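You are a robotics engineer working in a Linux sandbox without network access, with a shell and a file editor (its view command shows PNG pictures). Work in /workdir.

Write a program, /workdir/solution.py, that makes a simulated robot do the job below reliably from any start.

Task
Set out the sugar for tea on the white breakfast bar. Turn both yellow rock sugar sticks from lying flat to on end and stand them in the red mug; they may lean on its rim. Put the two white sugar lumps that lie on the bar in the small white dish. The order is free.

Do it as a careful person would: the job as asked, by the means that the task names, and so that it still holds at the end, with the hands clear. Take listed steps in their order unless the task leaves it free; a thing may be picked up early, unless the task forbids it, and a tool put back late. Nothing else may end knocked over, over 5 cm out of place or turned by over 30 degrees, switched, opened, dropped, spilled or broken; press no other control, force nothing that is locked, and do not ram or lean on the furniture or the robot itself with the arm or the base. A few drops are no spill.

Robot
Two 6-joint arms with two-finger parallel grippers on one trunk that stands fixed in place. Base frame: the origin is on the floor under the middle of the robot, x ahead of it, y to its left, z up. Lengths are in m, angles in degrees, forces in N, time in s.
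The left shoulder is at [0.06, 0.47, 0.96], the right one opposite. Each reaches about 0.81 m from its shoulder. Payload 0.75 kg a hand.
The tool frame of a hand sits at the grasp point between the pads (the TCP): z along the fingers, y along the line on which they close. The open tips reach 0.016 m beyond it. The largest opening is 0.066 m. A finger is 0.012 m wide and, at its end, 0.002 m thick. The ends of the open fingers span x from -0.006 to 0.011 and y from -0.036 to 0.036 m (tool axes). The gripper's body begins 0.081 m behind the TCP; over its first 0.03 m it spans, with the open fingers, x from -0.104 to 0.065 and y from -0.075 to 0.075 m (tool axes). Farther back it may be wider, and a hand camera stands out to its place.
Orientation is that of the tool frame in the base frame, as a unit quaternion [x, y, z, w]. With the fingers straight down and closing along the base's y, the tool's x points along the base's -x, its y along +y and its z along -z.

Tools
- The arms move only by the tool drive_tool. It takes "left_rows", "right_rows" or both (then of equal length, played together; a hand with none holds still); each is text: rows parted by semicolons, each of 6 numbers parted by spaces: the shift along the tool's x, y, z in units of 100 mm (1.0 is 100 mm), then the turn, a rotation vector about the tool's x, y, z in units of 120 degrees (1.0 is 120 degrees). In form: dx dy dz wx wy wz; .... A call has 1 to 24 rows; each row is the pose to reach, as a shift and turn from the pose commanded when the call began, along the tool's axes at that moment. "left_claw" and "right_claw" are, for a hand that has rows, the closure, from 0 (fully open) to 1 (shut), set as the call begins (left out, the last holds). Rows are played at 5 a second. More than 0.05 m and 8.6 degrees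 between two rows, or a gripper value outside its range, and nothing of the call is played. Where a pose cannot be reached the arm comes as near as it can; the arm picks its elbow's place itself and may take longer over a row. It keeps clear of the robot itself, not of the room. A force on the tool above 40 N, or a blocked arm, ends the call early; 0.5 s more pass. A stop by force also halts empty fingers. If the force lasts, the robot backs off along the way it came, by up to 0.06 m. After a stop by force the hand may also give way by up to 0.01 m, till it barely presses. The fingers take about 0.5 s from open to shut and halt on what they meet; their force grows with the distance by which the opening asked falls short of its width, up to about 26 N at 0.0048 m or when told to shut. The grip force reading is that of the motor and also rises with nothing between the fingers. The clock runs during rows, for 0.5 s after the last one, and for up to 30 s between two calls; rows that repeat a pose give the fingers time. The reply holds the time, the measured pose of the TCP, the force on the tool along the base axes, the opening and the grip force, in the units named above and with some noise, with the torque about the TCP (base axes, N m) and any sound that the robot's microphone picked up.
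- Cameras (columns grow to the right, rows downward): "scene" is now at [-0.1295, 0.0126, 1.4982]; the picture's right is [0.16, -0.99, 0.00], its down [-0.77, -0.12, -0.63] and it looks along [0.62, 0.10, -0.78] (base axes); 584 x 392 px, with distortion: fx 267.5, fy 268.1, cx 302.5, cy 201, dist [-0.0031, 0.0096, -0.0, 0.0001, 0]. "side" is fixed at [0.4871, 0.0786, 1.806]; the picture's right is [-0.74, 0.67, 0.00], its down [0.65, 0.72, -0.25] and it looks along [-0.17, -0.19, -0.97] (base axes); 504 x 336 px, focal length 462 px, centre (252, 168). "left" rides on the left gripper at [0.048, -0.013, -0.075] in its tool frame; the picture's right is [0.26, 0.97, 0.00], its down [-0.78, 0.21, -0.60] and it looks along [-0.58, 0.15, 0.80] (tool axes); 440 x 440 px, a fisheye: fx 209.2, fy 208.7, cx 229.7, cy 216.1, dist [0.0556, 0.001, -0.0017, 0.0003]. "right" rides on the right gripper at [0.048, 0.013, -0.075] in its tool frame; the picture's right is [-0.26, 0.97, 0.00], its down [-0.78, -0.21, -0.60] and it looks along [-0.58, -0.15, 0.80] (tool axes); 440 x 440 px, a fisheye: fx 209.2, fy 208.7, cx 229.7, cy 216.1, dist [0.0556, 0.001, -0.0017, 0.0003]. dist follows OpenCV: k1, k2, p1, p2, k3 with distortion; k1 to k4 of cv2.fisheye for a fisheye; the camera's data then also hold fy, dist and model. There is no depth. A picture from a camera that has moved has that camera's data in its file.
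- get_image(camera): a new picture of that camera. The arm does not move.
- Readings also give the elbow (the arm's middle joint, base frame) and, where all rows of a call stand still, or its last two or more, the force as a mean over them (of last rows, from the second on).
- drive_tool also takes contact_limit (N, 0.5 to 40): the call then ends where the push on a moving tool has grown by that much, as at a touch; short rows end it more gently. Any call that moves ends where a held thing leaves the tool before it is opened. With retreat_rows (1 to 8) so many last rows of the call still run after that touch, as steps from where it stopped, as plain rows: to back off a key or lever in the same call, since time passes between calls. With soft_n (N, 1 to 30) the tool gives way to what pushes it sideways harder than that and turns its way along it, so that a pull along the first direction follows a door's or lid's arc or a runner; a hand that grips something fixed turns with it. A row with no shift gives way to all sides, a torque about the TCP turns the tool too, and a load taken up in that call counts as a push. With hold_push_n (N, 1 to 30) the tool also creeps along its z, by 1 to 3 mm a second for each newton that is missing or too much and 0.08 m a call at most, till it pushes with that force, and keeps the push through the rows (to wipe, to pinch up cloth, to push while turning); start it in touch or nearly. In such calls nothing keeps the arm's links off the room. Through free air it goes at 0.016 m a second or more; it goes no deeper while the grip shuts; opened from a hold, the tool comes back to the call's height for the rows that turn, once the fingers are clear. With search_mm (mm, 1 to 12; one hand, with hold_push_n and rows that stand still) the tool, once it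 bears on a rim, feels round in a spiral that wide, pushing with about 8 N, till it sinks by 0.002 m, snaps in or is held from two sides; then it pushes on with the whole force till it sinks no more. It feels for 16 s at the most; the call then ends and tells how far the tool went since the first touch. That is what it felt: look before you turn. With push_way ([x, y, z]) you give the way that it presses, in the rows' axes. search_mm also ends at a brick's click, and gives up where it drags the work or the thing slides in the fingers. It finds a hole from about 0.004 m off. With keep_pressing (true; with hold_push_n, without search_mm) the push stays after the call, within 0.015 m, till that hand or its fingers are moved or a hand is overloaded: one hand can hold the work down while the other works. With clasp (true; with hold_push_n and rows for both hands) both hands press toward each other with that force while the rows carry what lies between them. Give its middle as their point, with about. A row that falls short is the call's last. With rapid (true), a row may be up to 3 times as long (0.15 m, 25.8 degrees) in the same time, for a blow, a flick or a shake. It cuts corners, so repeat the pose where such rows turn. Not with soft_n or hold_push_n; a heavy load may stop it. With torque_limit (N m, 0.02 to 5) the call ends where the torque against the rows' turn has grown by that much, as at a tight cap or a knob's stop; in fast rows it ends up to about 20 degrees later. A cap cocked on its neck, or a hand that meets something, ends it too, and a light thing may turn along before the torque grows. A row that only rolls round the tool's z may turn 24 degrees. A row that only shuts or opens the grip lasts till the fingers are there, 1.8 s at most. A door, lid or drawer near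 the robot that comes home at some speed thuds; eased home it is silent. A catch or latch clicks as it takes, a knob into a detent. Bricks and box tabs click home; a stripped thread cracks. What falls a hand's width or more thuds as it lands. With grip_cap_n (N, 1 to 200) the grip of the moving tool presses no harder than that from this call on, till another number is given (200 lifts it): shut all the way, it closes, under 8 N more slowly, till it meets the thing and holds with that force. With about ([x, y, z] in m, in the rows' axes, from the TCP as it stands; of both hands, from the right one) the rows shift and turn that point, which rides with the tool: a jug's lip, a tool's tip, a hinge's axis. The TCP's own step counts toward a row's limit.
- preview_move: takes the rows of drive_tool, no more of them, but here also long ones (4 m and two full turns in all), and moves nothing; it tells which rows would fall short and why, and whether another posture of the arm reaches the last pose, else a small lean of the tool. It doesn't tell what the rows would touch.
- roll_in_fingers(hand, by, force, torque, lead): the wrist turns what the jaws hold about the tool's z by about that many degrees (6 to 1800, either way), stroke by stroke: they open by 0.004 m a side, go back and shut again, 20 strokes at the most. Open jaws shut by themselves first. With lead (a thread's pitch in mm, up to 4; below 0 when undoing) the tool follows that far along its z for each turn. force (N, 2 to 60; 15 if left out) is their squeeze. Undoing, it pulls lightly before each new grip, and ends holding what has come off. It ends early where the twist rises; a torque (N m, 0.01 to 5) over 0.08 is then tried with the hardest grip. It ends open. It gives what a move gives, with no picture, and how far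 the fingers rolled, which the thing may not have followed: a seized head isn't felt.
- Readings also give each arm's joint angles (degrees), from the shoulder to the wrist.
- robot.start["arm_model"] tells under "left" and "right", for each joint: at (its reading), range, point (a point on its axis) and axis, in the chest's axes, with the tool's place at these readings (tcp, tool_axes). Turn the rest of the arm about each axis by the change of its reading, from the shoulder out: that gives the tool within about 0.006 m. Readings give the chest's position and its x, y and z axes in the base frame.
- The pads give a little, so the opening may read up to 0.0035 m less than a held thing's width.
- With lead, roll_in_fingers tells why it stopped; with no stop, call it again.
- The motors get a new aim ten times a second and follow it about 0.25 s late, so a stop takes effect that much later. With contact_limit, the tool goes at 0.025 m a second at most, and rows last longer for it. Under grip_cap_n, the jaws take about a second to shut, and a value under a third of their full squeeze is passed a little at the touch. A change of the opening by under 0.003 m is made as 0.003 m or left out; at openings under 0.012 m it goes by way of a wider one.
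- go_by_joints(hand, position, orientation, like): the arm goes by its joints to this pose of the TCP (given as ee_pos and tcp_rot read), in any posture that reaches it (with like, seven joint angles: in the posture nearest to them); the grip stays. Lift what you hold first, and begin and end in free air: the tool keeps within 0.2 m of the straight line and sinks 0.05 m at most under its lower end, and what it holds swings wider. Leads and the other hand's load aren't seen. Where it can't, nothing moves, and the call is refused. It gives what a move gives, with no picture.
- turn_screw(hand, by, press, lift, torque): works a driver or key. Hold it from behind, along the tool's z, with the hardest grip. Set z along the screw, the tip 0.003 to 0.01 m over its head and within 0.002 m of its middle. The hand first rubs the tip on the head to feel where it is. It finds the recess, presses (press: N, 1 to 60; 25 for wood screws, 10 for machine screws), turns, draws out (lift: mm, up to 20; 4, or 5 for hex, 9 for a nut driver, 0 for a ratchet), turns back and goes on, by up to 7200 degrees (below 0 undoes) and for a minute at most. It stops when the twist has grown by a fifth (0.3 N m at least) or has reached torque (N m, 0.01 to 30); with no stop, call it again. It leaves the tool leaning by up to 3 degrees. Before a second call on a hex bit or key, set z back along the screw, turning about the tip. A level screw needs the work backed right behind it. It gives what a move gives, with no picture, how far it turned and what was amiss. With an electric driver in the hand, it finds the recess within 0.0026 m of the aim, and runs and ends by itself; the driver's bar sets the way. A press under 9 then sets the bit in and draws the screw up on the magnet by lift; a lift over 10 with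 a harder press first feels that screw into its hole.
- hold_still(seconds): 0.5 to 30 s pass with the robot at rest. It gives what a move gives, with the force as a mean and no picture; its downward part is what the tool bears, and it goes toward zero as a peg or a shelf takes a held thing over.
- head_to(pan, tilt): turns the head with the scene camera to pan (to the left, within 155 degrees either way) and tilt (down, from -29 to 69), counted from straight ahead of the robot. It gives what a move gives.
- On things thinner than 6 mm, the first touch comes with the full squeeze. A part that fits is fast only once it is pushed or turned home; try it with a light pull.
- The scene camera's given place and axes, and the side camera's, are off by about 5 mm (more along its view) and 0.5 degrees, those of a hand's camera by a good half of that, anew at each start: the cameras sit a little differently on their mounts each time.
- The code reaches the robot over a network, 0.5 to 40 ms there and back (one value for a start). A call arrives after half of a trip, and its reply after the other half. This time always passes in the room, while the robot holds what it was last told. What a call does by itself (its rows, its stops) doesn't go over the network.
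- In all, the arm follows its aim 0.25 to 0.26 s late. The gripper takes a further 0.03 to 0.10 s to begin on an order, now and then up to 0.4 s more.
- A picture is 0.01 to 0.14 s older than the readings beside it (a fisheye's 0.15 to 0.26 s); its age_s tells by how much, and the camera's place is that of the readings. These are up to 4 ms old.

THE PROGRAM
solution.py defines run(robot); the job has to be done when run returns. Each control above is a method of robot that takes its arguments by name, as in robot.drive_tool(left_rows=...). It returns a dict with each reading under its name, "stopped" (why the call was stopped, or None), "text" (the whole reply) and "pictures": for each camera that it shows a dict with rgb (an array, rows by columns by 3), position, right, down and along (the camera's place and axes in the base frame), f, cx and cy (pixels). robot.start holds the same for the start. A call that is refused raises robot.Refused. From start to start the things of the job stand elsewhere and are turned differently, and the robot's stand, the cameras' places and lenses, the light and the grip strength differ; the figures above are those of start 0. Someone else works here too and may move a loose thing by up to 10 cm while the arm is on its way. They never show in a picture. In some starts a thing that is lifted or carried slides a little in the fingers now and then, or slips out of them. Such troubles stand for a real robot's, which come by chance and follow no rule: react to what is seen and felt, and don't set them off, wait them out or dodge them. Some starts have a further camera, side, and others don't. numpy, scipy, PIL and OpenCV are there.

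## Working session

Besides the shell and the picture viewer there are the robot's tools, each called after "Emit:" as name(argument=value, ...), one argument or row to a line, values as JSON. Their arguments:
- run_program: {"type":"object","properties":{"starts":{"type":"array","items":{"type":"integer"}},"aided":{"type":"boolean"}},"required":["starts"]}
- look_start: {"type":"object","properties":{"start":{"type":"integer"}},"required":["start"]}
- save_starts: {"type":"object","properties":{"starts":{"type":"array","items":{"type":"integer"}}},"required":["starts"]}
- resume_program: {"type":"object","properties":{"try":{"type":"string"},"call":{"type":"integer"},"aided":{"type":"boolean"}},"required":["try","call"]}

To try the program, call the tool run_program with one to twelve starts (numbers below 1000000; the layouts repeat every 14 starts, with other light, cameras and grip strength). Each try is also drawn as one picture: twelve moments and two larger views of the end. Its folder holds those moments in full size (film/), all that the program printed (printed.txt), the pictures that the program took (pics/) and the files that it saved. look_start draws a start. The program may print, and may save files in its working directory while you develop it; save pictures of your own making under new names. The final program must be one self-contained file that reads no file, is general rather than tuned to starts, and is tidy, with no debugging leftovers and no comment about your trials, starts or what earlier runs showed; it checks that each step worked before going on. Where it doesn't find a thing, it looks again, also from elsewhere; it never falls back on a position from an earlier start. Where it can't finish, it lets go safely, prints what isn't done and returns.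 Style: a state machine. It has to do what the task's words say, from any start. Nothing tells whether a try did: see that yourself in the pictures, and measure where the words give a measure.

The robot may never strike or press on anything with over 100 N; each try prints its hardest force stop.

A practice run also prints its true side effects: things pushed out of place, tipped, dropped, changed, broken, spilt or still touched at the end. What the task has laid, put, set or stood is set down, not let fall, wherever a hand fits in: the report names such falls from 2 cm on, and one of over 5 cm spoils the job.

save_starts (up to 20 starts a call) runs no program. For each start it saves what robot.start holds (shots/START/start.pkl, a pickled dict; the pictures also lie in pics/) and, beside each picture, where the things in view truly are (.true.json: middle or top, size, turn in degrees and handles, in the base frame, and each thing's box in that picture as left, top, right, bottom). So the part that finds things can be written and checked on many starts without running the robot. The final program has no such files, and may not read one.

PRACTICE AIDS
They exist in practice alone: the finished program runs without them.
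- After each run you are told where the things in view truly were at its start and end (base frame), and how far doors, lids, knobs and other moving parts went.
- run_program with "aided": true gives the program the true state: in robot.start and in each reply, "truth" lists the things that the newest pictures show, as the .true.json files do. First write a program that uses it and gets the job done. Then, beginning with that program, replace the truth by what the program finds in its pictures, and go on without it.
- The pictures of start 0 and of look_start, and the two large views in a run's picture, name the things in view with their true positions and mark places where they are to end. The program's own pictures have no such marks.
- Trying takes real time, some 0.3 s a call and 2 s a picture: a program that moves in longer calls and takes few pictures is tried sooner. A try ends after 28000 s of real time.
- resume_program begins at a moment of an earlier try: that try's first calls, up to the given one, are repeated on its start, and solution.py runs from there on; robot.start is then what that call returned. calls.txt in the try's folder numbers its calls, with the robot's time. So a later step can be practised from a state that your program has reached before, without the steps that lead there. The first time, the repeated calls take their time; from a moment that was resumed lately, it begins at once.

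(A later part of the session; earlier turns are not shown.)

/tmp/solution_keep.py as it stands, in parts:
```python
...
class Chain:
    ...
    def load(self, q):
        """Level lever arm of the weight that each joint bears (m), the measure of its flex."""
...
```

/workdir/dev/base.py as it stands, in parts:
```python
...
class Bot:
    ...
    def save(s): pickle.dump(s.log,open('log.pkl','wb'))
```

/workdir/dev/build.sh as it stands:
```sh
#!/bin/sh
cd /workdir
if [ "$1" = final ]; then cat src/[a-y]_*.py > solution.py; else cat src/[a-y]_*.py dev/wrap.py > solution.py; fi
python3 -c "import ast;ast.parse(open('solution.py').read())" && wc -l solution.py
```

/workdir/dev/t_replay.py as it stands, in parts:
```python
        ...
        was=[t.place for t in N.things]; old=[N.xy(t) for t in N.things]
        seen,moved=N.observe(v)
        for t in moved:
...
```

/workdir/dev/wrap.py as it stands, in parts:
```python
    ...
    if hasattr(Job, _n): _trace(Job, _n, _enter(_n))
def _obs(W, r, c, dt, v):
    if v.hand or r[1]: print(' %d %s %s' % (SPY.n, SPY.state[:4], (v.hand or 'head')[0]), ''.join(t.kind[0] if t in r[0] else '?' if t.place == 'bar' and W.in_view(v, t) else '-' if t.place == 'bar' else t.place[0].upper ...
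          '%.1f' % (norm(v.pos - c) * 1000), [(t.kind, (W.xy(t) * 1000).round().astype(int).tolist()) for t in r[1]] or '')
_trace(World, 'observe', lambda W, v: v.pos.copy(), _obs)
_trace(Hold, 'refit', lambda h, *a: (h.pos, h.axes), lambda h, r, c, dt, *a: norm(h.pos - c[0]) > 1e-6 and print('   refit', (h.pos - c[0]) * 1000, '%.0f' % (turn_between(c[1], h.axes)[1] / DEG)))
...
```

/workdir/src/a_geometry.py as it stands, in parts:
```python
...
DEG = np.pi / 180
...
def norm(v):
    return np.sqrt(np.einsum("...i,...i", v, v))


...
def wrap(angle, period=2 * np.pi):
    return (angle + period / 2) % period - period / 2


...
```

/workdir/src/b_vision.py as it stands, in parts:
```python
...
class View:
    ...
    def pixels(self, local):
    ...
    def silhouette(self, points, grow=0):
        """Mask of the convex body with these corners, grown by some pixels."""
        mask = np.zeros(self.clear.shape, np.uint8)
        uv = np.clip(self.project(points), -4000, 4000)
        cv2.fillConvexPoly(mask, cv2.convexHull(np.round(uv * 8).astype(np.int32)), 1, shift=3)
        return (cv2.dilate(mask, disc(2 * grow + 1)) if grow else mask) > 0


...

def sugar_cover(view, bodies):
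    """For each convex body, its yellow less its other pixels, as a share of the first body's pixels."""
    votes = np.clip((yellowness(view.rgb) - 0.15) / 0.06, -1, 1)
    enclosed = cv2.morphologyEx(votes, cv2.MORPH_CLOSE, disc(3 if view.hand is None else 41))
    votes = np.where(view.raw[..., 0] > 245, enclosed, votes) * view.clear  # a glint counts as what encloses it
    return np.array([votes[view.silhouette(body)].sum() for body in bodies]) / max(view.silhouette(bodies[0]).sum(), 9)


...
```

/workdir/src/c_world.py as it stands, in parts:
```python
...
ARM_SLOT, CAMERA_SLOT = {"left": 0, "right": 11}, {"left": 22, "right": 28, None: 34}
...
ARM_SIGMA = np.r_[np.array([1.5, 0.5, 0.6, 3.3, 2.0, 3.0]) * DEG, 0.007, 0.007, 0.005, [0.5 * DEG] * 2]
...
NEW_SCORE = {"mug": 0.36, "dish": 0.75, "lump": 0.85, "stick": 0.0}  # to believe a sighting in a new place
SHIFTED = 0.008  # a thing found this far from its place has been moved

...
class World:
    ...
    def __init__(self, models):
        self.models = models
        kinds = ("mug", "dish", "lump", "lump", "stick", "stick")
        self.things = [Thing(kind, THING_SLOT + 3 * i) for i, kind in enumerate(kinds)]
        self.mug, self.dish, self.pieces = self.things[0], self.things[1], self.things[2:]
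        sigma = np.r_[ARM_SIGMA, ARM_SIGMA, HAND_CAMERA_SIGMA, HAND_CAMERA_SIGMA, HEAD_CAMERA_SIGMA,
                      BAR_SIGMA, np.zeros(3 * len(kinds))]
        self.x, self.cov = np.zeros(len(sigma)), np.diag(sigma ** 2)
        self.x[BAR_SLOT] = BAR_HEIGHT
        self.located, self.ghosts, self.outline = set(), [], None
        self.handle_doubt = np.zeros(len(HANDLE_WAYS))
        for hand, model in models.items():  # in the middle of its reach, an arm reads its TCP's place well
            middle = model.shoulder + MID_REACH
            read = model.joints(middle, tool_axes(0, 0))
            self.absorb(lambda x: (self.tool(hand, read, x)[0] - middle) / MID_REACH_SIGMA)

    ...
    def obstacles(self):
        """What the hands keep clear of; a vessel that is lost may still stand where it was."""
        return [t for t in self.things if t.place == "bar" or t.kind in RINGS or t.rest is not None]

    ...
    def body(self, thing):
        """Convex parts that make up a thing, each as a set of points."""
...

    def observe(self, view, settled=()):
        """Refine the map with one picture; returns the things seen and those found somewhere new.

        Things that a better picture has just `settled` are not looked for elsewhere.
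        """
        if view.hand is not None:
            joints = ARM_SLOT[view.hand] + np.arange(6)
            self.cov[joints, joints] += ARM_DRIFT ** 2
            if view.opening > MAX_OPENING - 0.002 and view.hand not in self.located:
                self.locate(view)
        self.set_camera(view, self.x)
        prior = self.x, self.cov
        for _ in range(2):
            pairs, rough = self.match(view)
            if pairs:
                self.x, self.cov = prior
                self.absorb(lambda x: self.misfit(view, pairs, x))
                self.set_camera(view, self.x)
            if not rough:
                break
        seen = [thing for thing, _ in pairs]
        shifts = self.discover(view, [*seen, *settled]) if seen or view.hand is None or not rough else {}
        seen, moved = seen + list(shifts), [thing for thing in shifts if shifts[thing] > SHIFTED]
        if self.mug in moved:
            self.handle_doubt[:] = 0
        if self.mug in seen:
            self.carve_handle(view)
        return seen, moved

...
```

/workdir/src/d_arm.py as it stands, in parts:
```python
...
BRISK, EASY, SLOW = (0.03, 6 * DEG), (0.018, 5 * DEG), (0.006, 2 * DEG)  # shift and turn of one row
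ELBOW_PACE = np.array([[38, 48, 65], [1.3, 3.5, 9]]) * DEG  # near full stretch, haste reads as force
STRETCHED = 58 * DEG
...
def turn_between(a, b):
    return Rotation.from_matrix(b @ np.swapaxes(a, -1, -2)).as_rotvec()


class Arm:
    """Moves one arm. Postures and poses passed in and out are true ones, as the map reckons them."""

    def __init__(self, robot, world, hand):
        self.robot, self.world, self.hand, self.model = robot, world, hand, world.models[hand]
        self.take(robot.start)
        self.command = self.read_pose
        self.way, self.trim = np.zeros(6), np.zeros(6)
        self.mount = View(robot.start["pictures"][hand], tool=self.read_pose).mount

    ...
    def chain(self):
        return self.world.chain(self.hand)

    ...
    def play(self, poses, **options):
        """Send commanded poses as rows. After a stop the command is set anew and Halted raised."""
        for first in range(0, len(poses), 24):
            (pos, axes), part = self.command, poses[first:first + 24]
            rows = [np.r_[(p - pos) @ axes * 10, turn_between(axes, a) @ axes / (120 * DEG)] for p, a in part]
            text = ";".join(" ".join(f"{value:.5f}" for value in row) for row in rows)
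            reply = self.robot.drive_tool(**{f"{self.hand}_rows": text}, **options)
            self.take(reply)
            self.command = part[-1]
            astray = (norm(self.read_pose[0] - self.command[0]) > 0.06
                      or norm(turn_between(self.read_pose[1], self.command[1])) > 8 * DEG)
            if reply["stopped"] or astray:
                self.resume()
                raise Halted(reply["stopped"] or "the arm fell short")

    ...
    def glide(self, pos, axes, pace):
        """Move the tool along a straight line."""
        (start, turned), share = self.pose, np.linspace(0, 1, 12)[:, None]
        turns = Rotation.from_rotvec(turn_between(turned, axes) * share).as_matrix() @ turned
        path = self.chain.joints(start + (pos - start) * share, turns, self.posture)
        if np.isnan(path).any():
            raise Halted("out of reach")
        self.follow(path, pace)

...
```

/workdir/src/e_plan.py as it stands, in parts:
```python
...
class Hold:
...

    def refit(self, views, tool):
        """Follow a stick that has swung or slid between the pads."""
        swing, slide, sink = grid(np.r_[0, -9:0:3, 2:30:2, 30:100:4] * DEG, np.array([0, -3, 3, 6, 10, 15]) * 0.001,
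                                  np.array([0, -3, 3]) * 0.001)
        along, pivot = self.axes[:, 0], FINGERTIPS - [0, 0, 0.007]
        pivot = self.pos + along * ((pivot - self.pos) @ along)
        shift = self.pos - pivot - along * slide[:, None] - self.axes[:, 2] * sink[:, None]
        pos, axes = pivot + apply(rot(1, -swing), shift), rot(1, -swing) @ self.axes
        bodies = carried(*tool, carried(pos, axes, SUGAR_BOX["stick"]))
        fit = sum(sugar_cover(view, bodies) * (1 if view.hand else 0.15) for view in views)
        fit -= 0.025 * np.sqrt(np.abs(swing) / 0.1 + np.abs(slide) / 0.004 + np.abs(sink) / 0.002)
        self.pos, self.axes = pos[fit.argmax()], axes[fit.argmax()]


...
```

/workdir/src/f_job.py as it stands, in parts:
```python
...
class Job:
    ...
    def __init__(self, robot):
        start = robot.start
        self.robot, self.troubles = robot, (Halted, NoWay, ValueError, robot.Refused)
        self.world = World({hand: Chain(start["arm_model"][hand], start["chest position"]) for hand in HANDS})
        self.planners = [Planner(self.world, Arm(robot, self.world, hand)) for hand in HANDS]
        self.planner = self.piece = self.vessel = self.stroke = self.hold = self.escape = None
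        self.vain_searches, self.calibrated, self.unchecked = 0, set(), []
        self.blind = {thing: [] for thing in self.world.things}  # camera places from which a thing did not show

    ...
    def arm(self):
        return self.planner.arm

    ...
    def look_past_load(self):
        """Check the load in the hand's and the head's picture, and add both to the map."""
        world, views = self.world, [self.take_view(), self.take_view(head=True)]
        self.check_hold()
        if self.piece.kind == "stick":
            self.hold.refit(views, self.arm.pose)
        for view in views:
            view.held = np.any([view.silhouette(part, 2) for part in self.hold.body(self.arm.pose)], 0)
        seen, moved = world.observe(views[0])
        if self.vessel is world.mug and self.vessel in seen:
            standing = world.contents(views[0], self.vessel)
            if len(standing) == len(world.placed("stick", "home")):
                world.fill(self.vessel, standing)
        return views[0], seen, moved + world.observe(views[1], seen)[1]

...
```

View /tmp/m.png

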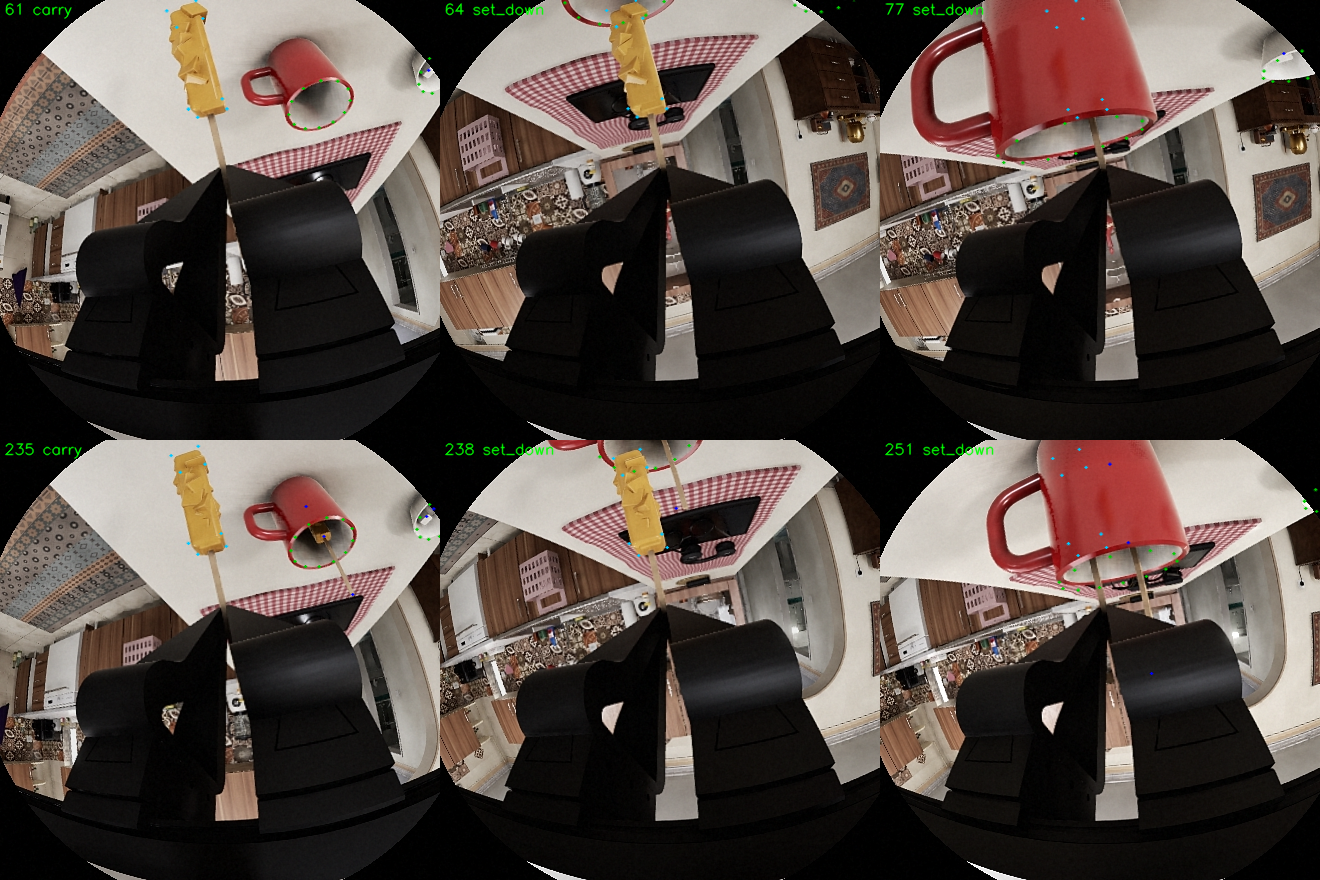

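```bash
cd /workdir && python3 - <<'E'
def sub(f,a,b):
    s=open(f).read(); assert s.count(a)==1,(f,a,s.count(a)); open(f,'w').write(s.replace(a,b))
sub('src/b_vision.py','''def sugar_cover(view, bodies):
    """For each convex body, its yellow less its other pixels, as a share of the first body's pixels."""''','''def sugar_cover(view, bodies, others):
    """For each convex body, its yellow less its other pixels, as a share of the first body's pixels.

    Where one of the `others` lies, yellow tells nothing.
    """''')
sub('src/b_vision.py','''    return np.array([votes[view.silhouette(body)]''','''    for other in others:
        votes[view.silhouette(other, 2) & (votes > 0)] = 0
    return np.array([votes[view.silhouette(body)]''')
sub('src/e_plan.py','def refit(self, views, tool):','def refit(self, views, tool, others):')
sub('src/e_plan.py','sugar_cover(view, bodies) *','sugar_cover(view, bodies, others) *')
sub('src/f_job.py','''            self.hold.refit(views, self.arm.pose)
''','''            others = [world.body(thing)[0] for thing in world.obstacles() if thing.kind == "stick"]
            self.hold.refit(views, self.arm.pose, others)
''')
sub('src/c_world.py','''        if self.mug in moved:
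            self.handle_doubt[:] = 0
''','''        for thing in moved:
            if shifts[thing] < NUDGED:
                self.doubt()
        if self.mug in moved:
            self.handle_doubt[:] = 0
''')
sub('src/c_world.py','''    def observe(self''','''    def doubt(self):
        """A thing seems nudged. From the second time on, the fault is taken to be the map's own."""
        self.nudges += 1
        if self.nudges > 1:
            joints = np.add.outer(list(ARM_SLOT.values()), np.arange(6))
            places = np.add.outer([thing.slot for thing in self.things], [0, 1])
            self.cov[joints, joints] += (0.5 * ARM_SIGMA[:6]) ** 2
            self.cov[places, places] += 0.005 ** 2

    def observe(self''')
sub('src/c_world.py','''SHIFTED = 0.008  # a thing found this far from its place has been moved''','''SHIFTED, NUDGED = 0.008, 0.04  # a thing found this far from its place has been moved, a little or more''')
sub('src/c_world.py','''self.located, self.ghosts, self.outline = set(), [], None''','''self.located, self.ghosts, self.outline, self.nudges = set(), [], None, 0''')
E
sed -i 's/        seen,moved=N.observe(v)$/        seen,moved=N.observe(v)\n        if os.environ.get("BAD") and k["n"]==7: N.x=nxt["x"].copy()\n        if os.environ.get("BAD"): print(k["n"],v.hand,len(seen),len(moved),N.x[11:17]\/DEG,N.x[17:20]*1000,N.xy(N.mug)*1000,N.xy(N.dish)*1000)/' dev/t_replay.py
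export OMP_NUM_THREADS=1; BAD=1 V=1 python3 dev/t_replay.py x runs/015_start4 | head -50 > /tmp/a.txt &  V=1 python3 dev/t_replay.py x runs/015_start4 | head -20; wait; cat /tmp/a.txt
```

```text
_start4 46 lump put err [-1.3 -0.8  0.7]
_start4 81 lump put err [2.4 1.7 3.6]
runs/015_start4 bar -0.3 radii [0.4 0.2]
grasp y,z mean [-0.9  1.7] rms [0.9 1.8] max [0.9 2.7] | put mean [0.6 0.5 2.1] rms [1.9 1.3 2.6] max [2.4 1.7 3.6] moved 0
4 None 6 6 [0. 0. 0. 0. 0. 0.] [0. 0. 0.] [ 598.2 -321.1] [ 525.6 -124.2]
5 None 6 0 [0. 0. 0. 0. 0. 0.] [0. 0. 0.] [ 596.7 -320.8] [ 524.3 -124.3]
7 right 2 0 [-0.5 -0.  -0.1  7.3  1.3 -7.4] [  3.5 -14.1   5.1] [ 577.5 -329.1] [ 515.5 -138.7]
9 right 3 2 [-1.4 -0.  -0.3  7.7  1.6 -8. ] [ 2.9 -9.4  3.6] [ 580.  -330.5] [ 518.2 -139.9]
_start4 9 right moved lump bar [ -1.1 -11.1] 
_start4 9 right moved lump bar [-20.7  -4.3] FALSE
11 right 3 0 [-2.6  0.1 -0.   8.5  1.9 -1.9] [ 2.5 -9.3  3.4] [ 578.4 -329.8] [ 518.7 -138.9]
13 right 3 0 [-2.1  0.3  0.5  7.5  0.1 -0.9] [ 1.3 -9.7  5. ] [ 578.9 -328.7] [ 519.9 -137.3]
15 right 1 0 [-1.8  0.2  0.4  7.3 -0.  -0.7] [  0.8 -10.5   6.5] [ 579. -328.] [ 520.1 -136.6]
23 right 1 0 [-1.5  0.2  0.5  6.9 -0.6 -0.2] [ -0.2 -11.3   7.8] [ 578.7 -327. ] [ 519.9 -135.5]
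30 right 1 0 [-1.6 -0.1  0.3  7.  -0.9 -0.3] [ -0.4 -11.6   5.3] [ 578.5 -326.6] [ 519.6 -132.9]
31 None 4 1 [-2.1 -0.3  0.7  7.  -0.7  1. ] [ 0.1 -9.2  6.2] [ 581.5 -327.6] [ 521.4 -134.8]
_start4 31 None moved lump bar [24.9  2.6] 
33 right 1 0 [-1.9 -0.3  0.8  7.  -0.5  1.2] [-0.  -9.3  6. ] [ 581.5 -327.6] [ 524.3 -133.3]
34 None 4 0 [-1.8 -0.5  0.8  6.7  0.1  1.8] [-0.5 -9.   5.5] [ 582.5 -327.6] [ 521.6 -135.2]
36 right 1 0 [-2.  -0.7  1.3  7.  -0.8  1.8] [-0.6 -9.1  5.3] [ 583.1 -328.3] [ 522.1 -135.3]
37 None 5 0 [-1.9 -0.7  1.3  7.  -0.8  1.8] [-0.6 -9.   5.3] [ 588.2 -328.6] [ 521.9 -135. ]
_start4 46 lump put err [-0.9 -0.6  1. ]
50 right 1 0 [-1.7 -0.5  0.7  6.7 -1.3  3.6] [ -3.  -10.2   5.5] [ 587.9 -327. ] [ 522.  -132.7]
52 None 5 0 [-1.7 -0.6  0.7  6.7 -1.2  3.6] [ -3.3 -10.1   5.5] [ 586.9 -327. ] [ 521.7 -132.8]
54 right 1 1 [-1.7 -0.6  0.7  6.7 -1.2  3.6] [ -3.3 -10.1   5.5] [ 586.9 -327. ] [ 521.7 -132.8]
_start4 54 right moved lump bar [-8.6 -1.5] 
56 right 1 0 [-1.7 -0.6  0.7  6.8 -1.2  3.6] [ -3.3 -10.1   5.5] [ 586.9 -327. ] [ 521.7 -132.8]
61 right 1 0 [-1.6 -0.6  0.6  6.7 -0.8  3.5] [ -3.2 -10.1   5.3] [ 586.7 -327. ] [ 521.6 -132.9]
67 right 1 0 [-1.5 -0.6  0.6  6.2 -1.   3. ] [ -3.2 -10.1   5.1] [ 586.8 -327. ] [ 520.9 -133.8]
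68 None 3 0 [-1.4 -0.6  0.6  6.2 -1.   2.9] [ -3.2 -10.2   5.1] [ 586.9 -327.1] [ 520.5 -133.9]
73 right 1 0 [-1.4 -0.7  0.7  6.1 -1.2  2.7] [ -3.2 -10.2   4.9] [ 587.  -327.1] [ 520.6 -133.8]
74 None 3 0 [-1.4 -0.7  0.7  6.1 -1.1  2.7] [ -3.3 -10.3   4.9] [ 587.1 -327.1] [ 520.4 -133.9]
_start4 81 lump put err [2.3 1.1 1.4]
85 right 1 0 [-1.6 -0.8  0.7  6.6 -1.   3.2] [ -3.2 -10.3   4.6] [ 586.8 -327.1] [ 520.4 -134.1]
87 None 4 0 [-1.6 -0.8  0.8  6.6 -1.1  3.2] [ -3.3 -10.4   4.6] [ 586.1 -327.3] [ 520.2 -133.9]
89 right 3 0 [-1.4 -0.9  0.8  6.7 -1.   3. ] [ -2.4 -11.5   1.1] [ 588.  -329.8] [ 518.9 -134. ]
91 right 1 0 [-1.4 -0.8  0.7  6.7 -0.9  3. ] [ -2.6 -11.2   0.1] [ 588.1 -329.5] [ 519. -134.]
96 right 0 0 [-1.4 -0.8  0.7  6.7 -0.9  3. ] [ -2.6 -11.2   0.1] [ 588.1 -329.5] [ 519. -134.]
102 right 1 0 [-1.2 -1.1  0.8  6.5 -0.8  3.1] [ -1.8 -11.9   0.5] [ 590.1 -331.2] [ 518.7 -134.9]
103 None 3 0 [-1.1 -1.2  0.8  6.5 -0.8  3.1] [ -1.8 -12.4   0.2] [ 589.7 -331. ] [ 518.1 -135. ]
105 right 3 0 [-1.5 -1.3  0.7  6.9 -0.6  3. ] [ -1.2 -11.3  -1.5] [ 591.3 -331.9] [ 520.3 -136. ]
106 None 3 0 [-1.5 -1.3  0.8  6.9 -0.6  3. ] [ -1.2 -11.7  -1.6] [ 591.1 -331.9] [ 520. -136.]
108 right 1 0 [-1.5 -1.3  0.5  6.9 -0.4  3. ] [ -1.3 -11.5  -2.2] [ 591.  -331.7] [ 520.1 -136.1]
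109 None 3 0 [-1.5 -1.3  0.5  6.9 -0.4  3. ] [ -1.4 -11.6  -2.2] [ 590.8 -331.7] [ 519.9 -136. ]
111 right 1 0 [-1.5 -1.2  0.4  6.8 -0.3  3. ] [ -1.9 -11.8  -2.2] [ 591.2 -331.6] [ 520.  -135.8]
112 None 3 0 [-1.5 -1.2  0.3  6.8 -0.3  3. ] [ -2.  -11.9  -2.3] [ 591.  -331.5] [ 519.8 -135.7]
125 None 3 1 [-1.4 -1.2  0.4  6.8 -0.3  3. ] [ -2.1 -12.1  -2.4] [ 590.8 -331.4] [ 519.5 -135.6]
127 right 0 0 [-1.4 -1.2  0.4  6.8 -0.3  3. ] [ -2.1 -12.1  -2.4] [ 590.8 -331.4] [ 519.5 -135.6]
129 right 1 0 [-1.4 -1.2  0.3  6.8 -0.3  3. ] [ -2.1 -12.   -2.5] [ 590.8 -331.4] [ 519.5 -135.7]
131 right 1 0 [-1.4 -1.2  0.3  6.8 -0.3  3. ] [ -2.1 -12.   -2.6] [ 590.8 -331.4] [ 519.5 -135.7]
133 right 3 0 [-1.6 -0.9  0.4  6.7 -0.5  2.9] [ -1.5 -11.   -2.1] [ 592.  -331.9] [ 521.2 -136. ]
135 right 0 0 [-1.6 -0.9  0.4  6.7 -0.5  2.9] [ -1.5 -11.   -2.1] [ 592.  -331.9] [ 521.2 -136. ]
137 right 0 0 [-1.6 -0.9  0.4  6.7 -0.5  2.9] [ -1.5 -11.   -2.1] [ 592.  -331.9] [ 521.2 -136. ]
139 right 1 0 [-1.6 -0.9  0.4  6.7 -0.4  2.9] [ -1.5 -10.9  -2.2] [ 591.9 -332. ] [ 521.2 -136. ]
```

```bash
cd /workdir && dev/build.sh
```

```text
2054 solution.py
```

Emit:
run_program(
  starts=[1,4,211,220,219,222,212,213],
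  aided=true,
)

```text
start 1: the program ran to its end; ended at 77 s after 25 calls; force stops 0; side effects: nabat is still touched; picture: runs/016_start1/film.png
truly, at the start (base frame, m): rock sugar stick middle [0.497, -0.132, 0.903], turned -88.0 degrees; mug top [0.675, -0.133, 0.901], turned -105.0 degrees; rock sugar stick middle [0.504, -0.022, 0.903], turned 94.0 degrees; sugar lump middle [0.453, 0.141, 0.902], turned 79.0 degrees; ground walnut dish middle [0.697, 0.087, 0.911], turned -6.0 degrees; sugar lump middle [0.475, 0.06, 0.902], turned 172.0 degrees; mug middle [0.67, -0.151, 0.938], turned -105.0 degrees
truly, at the end (base frame, m): rock sugar stick middle [0.477, -0.206, 0.94], turned -85.0 degrees; mug top [0.675, -0.133, 0.901], turned -105.0 degrees; rock sugar stick middle [0.504, -0.022, 0.903], turned 94.0 degrees; sugar lump middle [0.453, 0.141, 0.902], turned 79.0 degrees; ground walnut dish middle [0.697, 0.087, 0.911], turned -6.0 degrees; sugar lump middle [0.475, 0.06, 0.902], turned 172.0 degrees; mug middle [0.67, -0.151, 0.938], turned -105.0 degrees; tea caddy lid middle [0.495, -0.215, 0.592], turned -90.0 degrees; terracotta bowl middle [0.475, -0.088, 0.56], turned -90.0 degrees; copper tea caddy middle [0.495, -0.215, 0.539], turned -90.0 degrees
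Traceback (most recent call last):
  File "solution.py", line 2050, in run
    try: _run(SPY)
         ~~~~^^^^^
  File "solution.py", line 1991, in run
    Job(robot).run()
    ~~~~~~~~~~~~~~^^
  File "solution.py", line 1658, in run
    state = state()
  File "solution.py", line 2018, in g
    r = f(self, *a, **k)
  File "solution.py", line 1877, in grasp
    self.look_past_load()
    ~~~~~~~~~~~~~~~~~~~^^
  File "solution.py", line 1693, in look_past_load
    return views[0], seen, moved + world.observe(views[1], seen)[1]
                                   ~~~~~~~~~~~~~^^^^^^^^^^^^^^^^
  File "solution.py", line 2017, in g
    t0 = _time.process_time(); c = before(self, *a, **k) if before else None
                                   ~~~~~~^^^^^^^^^^^^^^^
TypeError: <lambda>() takes 2 positional arguments but 3 were given

start 4: the program ran to its end; ended at 38 s after 20 calls; force stops 0; side effects: lump is still touched; picture: runs/016_start4/film.png
truly, at the start (base frame, m): rock sugar stick middle [0.423, -0.271, 0.903], turned 74.0 degrees; mug top [0.595, -0.331, 0.901], turned -72.0 degrees; rock sugar stick middle [0.317, -0.144, 0.903], turned 178.0 degrees; sugar lump middle [0.271, -0.109, 0.902], turned 41.0 degrees; ground walnut dish middle [0.526, -0.133, 0.911], turned 67.0 degrees; sugar lump middle [0.304, -0.02, 0.902], turned -9.0 degrees; mug middle [0.601, -0.349, 0.938], turned -72.0 degrees
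truly, at the end (base frame, m): rock sugar stick middle [0.423, -0.271, 0.903], turned 74.0 degrees; mug top [0.595, -0.331, 0.901], turned -72.0 degrees; rock sugar stick middle [0.317, -0.144, 0.903], turned 178.0 degrees; sugar lump middle [0.271, -0.11, 0.942], turned 41.0 degrees; ground walnut dish middle [0.526, -0.133, 0.911], turned 67.0 degrees; sugar lump middle [0.304, -0.02, 0.902], turned -9.0 degrees; mug middle [0.601, -0.349, 0.938], turned -72.0 degrees; terracotta bowl middle [0.375, -0.238, 0.56], turned -90.0 degrees
Traceback (most recent call last):
  File "solution.py", line 2050, in run
    try: _run(SPY)
         ~~~~^^^^^
  File "solution.py", line 1991, in run
    Job(robot).run()
    ~~~~~~~~~~~~~~^^
  File "solution.py", line 1658, in run
    state = state()
  File "solution.py", line 2018, in g
    r = f(self, *a, **k)
  File "solution.py", line 1877, in grasp
    self.look_past_load()
    ~~~~~~~~~~~~~~~~~~~^^
  File "solution.py", line 1693, in look_past_load
    return views[0], seen, moved + world.observe(views[1], seen)[1]
                                   ~~~~~~~~~~~~~^^^^^^^^^^^^^^^^
  File "solution.py", line 2017, in g
    t0 = _time.process_time(); c = before(self, *a, **k) if before else None
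                                   ~~~~~~^^^^^^^^^^^^^^^
TypeError: <lambda>() takes 2 positional arguments but 3 were given

start 211: the program ran to its end; ended at 56 s after 20 calls; force stops 0; side effects: lump is still touched; picture: runs/016_start211/film.png
truly, at the start (base frame, m): rock sugar stick middle [0.497, -0.132, 0.903], turned -88.0 degrees; mug top [0.675, -0.133, 0.901], turned -105.0 degrees; rock sugar stick middle [0.504, -0.022, 0.903], turned 94.0 degrees; sugar lump middle [0.453, 0.141, 0.902], turned 79.0 degrees; ground walnut dish middle [0.697, 0.087, 0.911], turned -6.0 degrees; sugar lump middle [0.475, 0.06, 0.902], turned 172.0 degrees; mug middle [0.67, -0.151, 0.938], turned -105.0 degrees
truly, at the end (base frame, m): rock sugar stick middle [0.497, -0.132, 0.903], turned -88.0 degrees; mug top [0.675, -0.133, 0.901], turned -105.0 degrees; rock sugar stick middle [0.504, -0.022, 0.903], turned 94.0 degrees; sugar lump middle [0.453, 0.141, 0.941], turned 79.0 degrees; ground walnut dish middle [0.697, 0.087, 0.911], turned -6.0 degrees; sugar lump middle [0.475, 0.06, 0.902], turned 172.0 degrees; mug middle [0.67, -0.151, 0.938], turned -105.0 degrees
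Traceback (most recent call last):
  File "solution.py", line 2050, in run
    try: _run(SPY)
         ~~~~^^^^^
  File "solution.py", line 1991, in run
    Job(robot).run()
    ~~~~~~~~~~~~~~^^
  File "solution.py", line 1658, in run
    state = state()
  File "solution.py", line 2018, in g
    r = f(self, *a, **k)
  File "solution.py", line 1877, in grasp
    self.look_past_load()
    ~~~~~~~~~~~~~~~~~~~^^
  File "solution.py", line 1693, in look_past_load
    return views[0], seen, moved + world.observe(views[1], seen)[1]
                                   ~~~~~~~~~~~~~^^^^^^^^^^^^^^^^
  File "solution.py", line 2017, in g
    t0 = _time.process_time(); c = before(self, *a, **k) if before else None
                                   ~~~~~~^^^^^^^^^^^^^^^
TypeError: <lambda>() takes 2 positional arguments but 3 were given

start 220: the program ran to its end; ended at 129 s after 62 calls; force stops 0; side effects: lump is still touched; picture: runs/016_start220/film.png
truly, at the start (base frame, m): rock sugar stick middle [0.439, -0.16, 0.903], turned -90.0 degrees; mug top [0.517, -0.256, 0.901], turned 145.0 degrees; rock sugar stick middle [0.455, -0.107, 0.903], turned 69.0 degrees; sugar lump middle [0.511, -0.048, 0.902], turned 72.0 degrees; ground walnut dish middle [0.615, -0.063, 0.911], turned 89.0 degrees; sugar lump middle [0.477, 0.134, 0.902], turned 8.0 degrees; mug middle [0.502, -0.245, 0.938], turned 145.0 degrees
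truly, at the end (base frame, m): rock sugar stick middle [0.439, -0.16, 0.903], turned -90.0 degrees; mug top [0.517, -0.256, 0.901], turned 145.0 degrees; rock sugar stick middle [0.455, -0.107, 0.903], turned 69.0 degrees; sugar lump middle [0.51, -0.048, 0.94], turned 71.0 degrees; ground walnut dish middle [0.615, -0.063, 0.911], turned 89.0 degrees; sugar lump middle [0.477, 0.134, 0.902], turned 8.0 degrees; mug middle [0.502, -0.245, 0.938], turned 145.0 degrees; tea caddy lid middle [0.545, -0.165, 0.592], turned -90.0 degrees; terracotta bowl middle [0.525, -0.038, 0.56], turned -90.0 degrees; copper tea caddy middle [0.545, -0.165, 0.539], turned -90.0 degrees
search: row 4 steps farther than a row can; nothing moved
search: row 6 steps farther than a row can; nothing moved
survey: row 6 steps farther than a row can; nothing moved
survey: row 7 steps farther than a row can; nothing moved
survey: row 6 steps farther than a row can; nothing moved
search: row 5 steps farther than a row can; nothing moved
survey: row 5 steps farther than a row can; nothing moved
Traceback (most recent call last):
  File "solution.py", line 2050, in run
    try: _run(SPY)
         ~~~~^^^^^
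  File "solution.py", line 1991, in run
    Job(robot).run()
    ~~~~~~~~~~~~~~^^
  File "solution.py", line 1658, in run
    state = state()
  File "solution.py", line 2018, in g
    r = f(self, *a, **k)
  File "solution.py", line 1877, in grasp
    self.look_past_load()
    ~~~~~~~~~~~~~~~~~~~^^
  File "solution.py", line 1693, in look_past_load
    return views[0], seen, moved + world.observe(views[1], seen)[1]
                                   ~~~~~~~~~~~~~^^^^^^^^^^^^^^^^
  File "solution.py", line 2017, in g
    t0 = _time.process_time(); c = before(self, *a, **k) if before else None
                                   ~~~~~~^^^^^^^^^^^^^^^
TypeError: <lambda>() takes 2 positional arguments but 3 were given

start 219: the program ran to its end; ended at 40 s after 20 calls; force stops 0; side effects: lump is still touched; picture: runs/016_start219/film.png
truly, at the start (base frame, m): rock sugar stick middle [0.512, -0.275, 0.903], turned -95.0 degrees; mug top [0.709, -0.117, 0.901], turned 59.0 degrees; rock sugar stick middle [0.458, -0.18, 0.903], turned 85.0 degrees; sugar lump middle [0.38, 0.028, 0.902], turned 39.0 degrees; ground walnut dish middle [0.55, 0.101, 0.911], turned -110.0 degrees; sugar lump middle [0.463, 0.185, 0.902], turned -142.0 degrees
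truly, at the end (base frame, m): rock sugar stick middle [0.512, -0.275, 0.903], turned -95.0 degrees; mug top [0.709, -0.117, 0.901], turned 59.0 degrees; rock sugar stick middle [0.458, -0.18, 0.903], turned 85.0 degrees; sugar lump middle [0.382, 0.028, 0.94], turned 40.0 degrees; ground walnut dish middle [0.55, 0.101, 0.911], turned -110.0 degrees; sugar lump middle [0.463, 0.185, 0.902], turned -142.0 degrees; mug middle [0.719, -0.101, 0.938], turned 59.0 degrees; terracotta bowl middle [0.475, -0.038, 0.56], turned -90.0 degrees; tea caddy lid middle [0.495, -0.165, 0.592], turned -90.0 degrees
Traceback (most recent call last):
  File "solution.py", line 2050, in run
    try: _run(SPY)
         ~~~~^^^^^
  File "solution.py", line 1991, in run
    Job(robot).run()
    ~~~~~~~~~~~~~~^^
  File "solution.py", line 1658, in run
    state = state()
  File "solution.py", line 2018, in g
    r = f(self, *a, **k)
  File "solution.py", line 1877, in grasp
    self.look_past_load()
    ~~~~~~~~~~~~~~~~~~~^^
  File "solution.py", line 1693, in look_past_load
    return views[0], seen, moved + world.observe(views[1], seen)[1]
                                   ~~~~~~~~~~~~~^^^^^^^^^^^^^^^^
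  File "solution.py", line 2017, in g
    t0 = _time.process_time(); c = before(self, *a, **k) if before else None
                                   ~~~~~~^^^^^^^^^^^^^^^
TypeError: <lambda>() takes 2 positional arguments but 3 were given

start 222: the program ran to its end; ended at 43 s after 21 calls; force stops 0; side effects: lump is still touched; picture: runs/016_start222/film.png
truly, at the start (base frame, m): rock sugar stick middle [0.444, -0.046, 0.903], turned -95.0 degrees; mug top [0.638, -0.012, 0.901], turned -60.0 degrees; rock sugar stick middle [0.41, 0.068, 0.903], turned -54.0 degrees; sugar lump middle [0.5, 0.15, 0.902], turned -64.0 degrees; ground walnut dish middle [0.587, 0.127, 0.911], turned -93.0 degrees; sugar lump middle [0.382, 0.175, 0.902], turned -106.0 degrees; mug middle [0.647, -0.028, 0.938], turned -60.0 degrees
truly, at the end (base frame, m): rock sugar stick middle [0.444, -0.046, 0.903], turned -95.0 degrees; mug top [0.638, -0.012, 0.901], turned -60.0 degrees; rock sugar stick middle [0.41, 0.068, 0.903], turned -54.0 degrees; sugar lump middle [0.5, 0.15, 0.902], turned -64.0 degrees; ground walnut dish middle [0.587, 0.127, 0.911], turned -93.0 degrees; sugar lump middle [0.382, 0.176, 0.944], turned -105.0 degrees; mug middle [0.647, -0.028, 0.938], turned -60.0 degrees
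Traceback (most recent call last):
  File "solution.py", line 2050, in run
    try: _run(SPY)
         ~~~~^^^^^
  File "solution.py", line 1991, in run
    Job(robot).run()
    ~~~~~~~~~~~~~~^^
  File "solution.py", line 1658, in run
    state = state()
  File "solution.py", line 2018, in g
    r = f(self, *a, **k)
  File "solution.py", line 1877, in grasp
    self.look_past_load()
    ~~~~~~~~~~~~~~~~~~~^^
  File "solution.py", line 1693, in look_past_load
    return views[0], seen, moved + world.observe(views[1], seen)[1]
                                   ~~~~~~~~~~~~~^^^^^^^^^^^^^^^^
  File "solution.py", line 2017, in g
    t0 = _time.process_time(); c = before(self, *a, **k) if before else None
                                   ~~~~~~^^^^^^^^^^^^^^^
TypeError: <lambda>() takes 2 positional arguments but 3 were given

start 212: the program ran to its end; ended at 87 s after 36 calls; force stops 0; side effects: lump is still touched; picture: runs/016_start212/film.png
truly, at the start (base frame, m): rock sugar stick middle [0.484, -0.156, 0.903], turned 171.0 degrees; mug top [0.622, -0.146, 0.901], turned -100.0 degrees; rock sugar stick middle [0.38, -0.104, 0.903], turned -106.0 degrees; sugar lump middle [0.528, -0.14, 0.902], turned -124.0 degrees; ground walnut dish middle [0.583, 0.048, 0.911], turned -134.0 degrees; sugar lump middle [0.39, 0.115, 0.902], turned 122.0 degrees; mug middle [0.619, -0.164, 0.938], turned -100.0 degrees
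truly, at the end (base frame, m): rock sugar stick middle [0.484, -0.156, 0.903], turned 171.0 degrees; mug top [0.622, -0.146, 0.901], turned -100.0 degrees; rock sugar stick middle [0.38, -0.104, 0.903], turned -106.0 degrees; sugar lump middle [0.526, -0.139, 0.938], turned -112.0 degrees; ground walnut dish middle [0.583, 0.048, 0.911], turned -134.0 degrees; sugar lump middle [0.39, 0.115, 0.902], turned 122.0 degrees; mug middle [0.619, -0.164, 0.938], turned -100.0 degrees; tea caddy lid middle [0.495, -0.165, 0.592], turned -90.0 degrees; terracotta bowl middle [0.475, -0.038, 0.56], turned -90.0 degrees; copper tea caddy middle [0.495, -0.165, 0.539], turned -90.0 degrees
inspect: row 5 steps farther than a row can; nothing moved
survey: row 5 steps farther than a row can; nothing moved
survey: row 5 steps farther than a row can; nothing moved
survey: row 6 steps farther than a row can; nothing moved
Traceback (most recent call last):
  File "solution.py", line 2050, in run
    try: _run(SPY)
         ~~~~^^^^^
  File "solution.py", line 1991, in run
    Job(robot).run()
    ~~~~~~~~~~~~~~^^
  File "solution.py", line 1658, in run
    state = state()
  File "solution.py", line 2018, in g
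    r = f(self, *a, **k)
  File "solution.py", line 1877, in grasp
    self.look_past_load()
    ~~~~~~~~~~~~~~~~~~~^^
  File "solution.py", line 1693, in look_past_load
    return views[0], seen, moved + world.observe(views[1], seen)[1]
                                   ~~~~~~~~~~~~~^^^^^^^^^^^^^^^^
  File "solution.py", line 2017, in g
    t0 = _time.process_time(); c = before(self, *a, **k) if before else None
                                   ~~~~~~^^^^^^^^^^^^^^^
TypeError: <lambda>() takes 2 positional arguments but 3 were given

start 213: the program ran to its end; ended at 41 s after 20 calls; force stops 0; side effects: lump is still touched; picture: runs/016_start213/film.png
truly, at the start (base frame, m): rock sugar stick middle [0.483, -0.229, 0.903], turned 159.0 degrees; mug top [0.594, -0.219, 0.901], turned 78.0 degrees; rock sugar stick middle [0.39, -0.193, 0.903], turned 8.0 degrees; sugar lump middle [0.439, 0.073, 0.902], turned -174.0 degrees; ground walnut dish middle [0.573, 0.048, 0.911], turned 101.0 degrees; sugar lump middle [0.46, 0.005, 0.902], turned -82.0 degrees; mug middle [0.598, -0.201, 0.938], turned 78.0 degrees
truly, at the end (base frame, m): rock sugar stick middle [0.483, -0.229, 0.903], turned 159.0 degrees; mug top [0.594, -0.219, 0.901], turned 78.0 degrees; rock sugar stick middle [0.39, -0.193, 0.903], turned 8.0 degrees; sugar lump middle [0.439, 0.073, 0.902], turned -174.0 degrees; ground walnut dish middle [0.573, 0.048, 0.911], turned 101.0 degrees; sugar lump middle [0.46, 0.004, 0.945], turned -82.0 degrees; mug middle [0.598, -0.201, 0.938], turned 78.0 degrees; terracotta bowl middle [0.475, -0.038, 0.56], turned -90.0 degrees; tea caddy lid middle [0.495, -0.165, 0.592], turned -90.0 degrees; glass pot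 lid middle [0.68, -0.185, 0.632], turned -90.0 degrees
Traceback (most recent call last):
  File "solution.py", line 2050, in run
    try: _run(SPY)
         ~~~~^^^^^
  File "solution.py", line 1991, in run
    Job(robot).run()
    ~~~~~~~~~~~~~~^^
  File "solution.py", line 1658, in run
    state = state()
  File "solution.py", line 2018, in g
    r = f(self, *a, **k)
  File "solution.py", line 1877, in grasp
    self.look_past_load()
    ~~~~~~~~~~~~~~~~~~~^^
  File "solution.py", line 1693, in look_past_load
    return views[0], seen, moved + world.observe(views[1], seen)[1]
                                   ~~~~~~~~~~~~~^^^^^^^^^^^^^^^^
  File "solution.py", line 2017, in g
    t0 = _time.process_time(); c = before(self, *a, **k) if before else None
                                   ~~~~~~^^^^^^^^^^^^^^^
TypeError: <lambda>() takes 2 positional arguments but 3 were given
```

```bash
cd /workdir && python3 - <<'E'
def sub(f,a,b):
    s=open(f).read(); assert s.count(a)==1,(f,a,s.count(a)); open(f,'w').write(s.replace(a,b))
sub('dev/wrap.py','def _obs(W, r, c, dt, v):','def _obs(W, r, c, dt, v, *a):')
sub('dev/wrap.py',"lambda W, v: v.pos.copy()","lambda W, v, *a: v.pos.copy()")
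sub('src/d_arm.py','''class Arm:
''','''def between(start, end, count):
    """Poses evenly spaced along a straight line, both ends included."""
    share = np.linspace(0, 1, count)[:, None]
    turns = Rotation.from_rotvec(turn_between(start[1], end[1]) * share).as_matrix()
    return start[0] + (end[0] - start[0]) * share, turns @ start[1]


def in_rows(start, poses):
    """The same poses, with more in between wherever a step is too long for one row."""
    for pose in poses:
        size = max(norm(pose[0] - start[0]) / ROW_LIMIT[0], norm(turn_between(start[1], pose[1])) / ROW_LIMIT[1])
        yield from list(zip(*between(start, pose, 2 + int(size))))[1:]
        start = pose


class Arm:
''')
sub('src/d_arm.py','''        for first in range(0, len(poses), 24):''','''        poses = list(in_rows(self.command, poses))
        for first in range(0, len(poses), 24):''')
sub('src/d_arm.py','''        (start, turned), share = self.pose, np.linspace(0, 1, 12)[:, None]
        turns = Rotation.from_rotvec(turn_between(turned, axes) * share).as_matrix() @ turned
        path = self.chain.joints(start + (pos - start) * share, turns, self.posture)
''','''        path = self.chain.joints(*between(self.pose, (pos, axes), 12), self.posture)
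''')
sub('src/d_arm.py','''ELBOW_PACE =''','''ROW_LIMIT = 0.045, 8 * DEG
ELBOW_PACE =''')
sub('src/f_job.py','(Halted, NoWay, ValueError, robot.Refused)','(Halted, NoWay, ValueError, IndexError, cv2.error, robot.Refused)')
E
dev/build.sh; for s in 220 212 1 211; do echo == $s; cut -c1-200 runs/016_start$s/trace.txt | grep -v "^ *File\|~~\|^    " | head -50; done
```

```text
2069 solution.py
== 220
 6 surv h LdllLL 0.5 [('dish', [611, -60]), ('lump', [509, -45]), ('lump', [474, 135])]
[6 t=14] search  
 8 sear r Ldl-LL 3.2 
search: row 4 steps farther than a row can; nothing moved
[9 t=23] recover right 
[12 t=31] search  
 14 sear r Ldl-LL 3.1 
 18 sear l L--lLL 8.7 
 21 sear r Ld-lLL 0.6 
search: row 6 steps farther than a row can; nothing moved
[22 t=62] recover right 
survey: row 6 steps farther than a row can; nothing moved
[24 t=64] recover right 
survey: row 7 steps farther than a row can; nothing moved
[26 t=66] recover right 
survey: row 6 steps farther than a row can; nothing moved
[28 t=67] recover right 
[32 t=75] search  
 34 sear l L-llLL 3.7 
 36 sear l L--lLL 3.7 
 38 sear l Ld?-LL 1.6 
search: row 5 steps farther than a row can; nothing moved
[39 t=89] recover left 
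survey: row 5 steps farther than a row can; nothing moved
[41 t=92] recover left 
 plan 2 ('right', 2.1, True) 0.7s
[44 t=99] inspect right 2
 46 insp r Ld--LL 0.8 
 48 insp r LdllLL 0.9 
 50 gras r L-l-LL 0.2 
 57 down c2.0  tilt 20 left [ 0.6 -0.8 -0.3] lag [0 0 0] side 1
 62 gras r L-H-LL 0.0 
Traceback (most recent call last):
TypeError: <lambda>() takes 2 positional arguments but 3 were given

t 128.8
== 212
 5 surv h mdllss 2.8 [('mug', [622, -141]), ('dish', [584, 53]), ('lump', [393, 119]), ('lump', [531, -135]), ('stick', [484, -187]), ('stick', [420, -107])]
 plan 2 ('left', 1.0, True) 0.9s
[5 t=9] inspect left 2
 7 insp l -d-?-- 6.2 
inspect: row 5 steps farther than a row can; nothing moved
[8 t=19] recover left 2
survey: row 5 steps farther than a row can; nothing moved
[10 t=23] recover left 2
survey: row 5 steps farther than a row can; nothing moved
[12 t=25] recover left 2
survey: row 6 steps farther than a row can; nothing moved
[14 t=26] recover left 2
 plan 3 ('right', 8.2, True) 3.6s
 plan 4 ('right', 6.5, True) 3.3s
 plan 5 ('right', 1.5, True) 5.3s
 plan 2 ('left', 1.5, True) 0.7s
[17 t=33] inspect right 3
 19 insp r -d---- 4.3 
 22 insp r ---lss 7.6 
 24 gras r ---ls- 0.7 
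 31 down c9.4  tilt 30 left [0.2 1.2 0. ] lag [ 2 -1  1] side 2
 36 gras r ---H?- 0.0 
Traceback (most recent call last):
TypeError: <lambda>() takes 2 positional arguments but 3 were given

t 87.1
== 1
 5 surv h mdllss 1.7 [('mug', [673, -145]), ('dish', [697, 77]), ('lump', [453, 134]), ('lump', [475, 52]), ('stick', [466, -34]), ('stick', [535, -141])]
 plan 2 ('left', 10.0, True) 5.9s
 plan 3 ('left', 9.9, True) 5.2s
 plan 4 ('right', 8.7, False) 5.8s
 plan 5 ('right', 1.6, True) 3.3s
[5 t=9] inspect right 5
 7 insp r m----- 3.7 
 10 insp r -dll-s 4.6 
 12 gras r ---l-s 0.5 [('stick', [518, -205])]
[12 t=56] inspect right 5
 14 insp r --ll-s 0.3 
 16 gras r ----ss 0.3 
 20 down c2.3  tilt 25 left [ 0.1 -0.7  0.9] lag [1 1 1] side 1
 25 gras r ----sH 0.1 
Traceback (most recent call last):
TypeError: <lambda>() takes 2 positional arguments but 3 were given

t 76.8
== 211
 5 surv h mdllss 0.8 [('mug', [673, -130]), ('dish', [696, 94]), ('lump', [450, 148]), ('lump', [471, 66]), ('stick', [532, -125]), ('stick', [465, -19])]
 plan 2 ('left', 6.7, True) 1.2s
 plan 3 ('left', 6.8, True) 1.1s
 plan 4 ('right', 1.9, True) 3.5s
 plan 5 ('right', 9.4, False) 5.8s
[5 t=9] inspect left 2
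 7 insp l -d---- 5.2 
 9 insp l --ll-s 1.0 
 11 gras l --ll-- 2.5 
 15 down c8.5  tilt 20 left [-0.9 -0.4  0.5] lag [-1  1  0] side 1
 20 gras l --Hl-- 0.1 
Traceback (most recent call last):
TypeError: <lambda>() takes 2 positional arguments but 3 were given

t 55.9
```

```bash
cd /workdir && ls runs/016_start220/pics | head -30; head -12 runs/016_start220/calls.txt; python3 - <<'E'
import pickle,numpy as np
from PIL import Image
log=pickle.load(open('/workdir/runs/016_start220/log.pkl','rb'))
P=[(k['camera'],r['pictures'][k['camera']]['rgb']) for n,k,r in log if n=='get_image']
H=[p for c,p in P if c=='scene']; G=[p for c,p in P if c!='scene']
top=np.hstack([H[0],H[2]]); bot=np.hstack(G[:3]); top=np.pad(top,((0,0),(0,bot.shape[1]-top.shape[1]),(0,0)))
Image.fromarray(np.vstack([top,bot])).save('/tmp/m.png')
E
```

```text
000_left.json
000_left.png
000_right.json
000_right.png
000_scene.json
000_scene.png
000_side.json
000_side.png
007_scene.json
007_scene.png
008_scene.json
008_scene.png
011_right.json
011_right.png
016_scene.json
016_scene.png
019_right.json
019_right.png
025_left.json
025_left.png
030_right.json
030_right.png
043_scene.json
043_scene.png
046_left.json
046_left.png
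048_left.json
048_left.png
051_left.json
051_left.png
1 5.8 s drive_tool
2 9.5 s drive_tool
3 12.7 s drive_tool
4 13.9 s head_to
5 13.9 s get_image
6 14.1 s get_image
7 22.6 s drive_tool
8 22.6 s get_image
9 26.5 s drive_tool
10 30.9 s drive_tool
11 30.9 s get_image
12 37.6 s drive_tool
```

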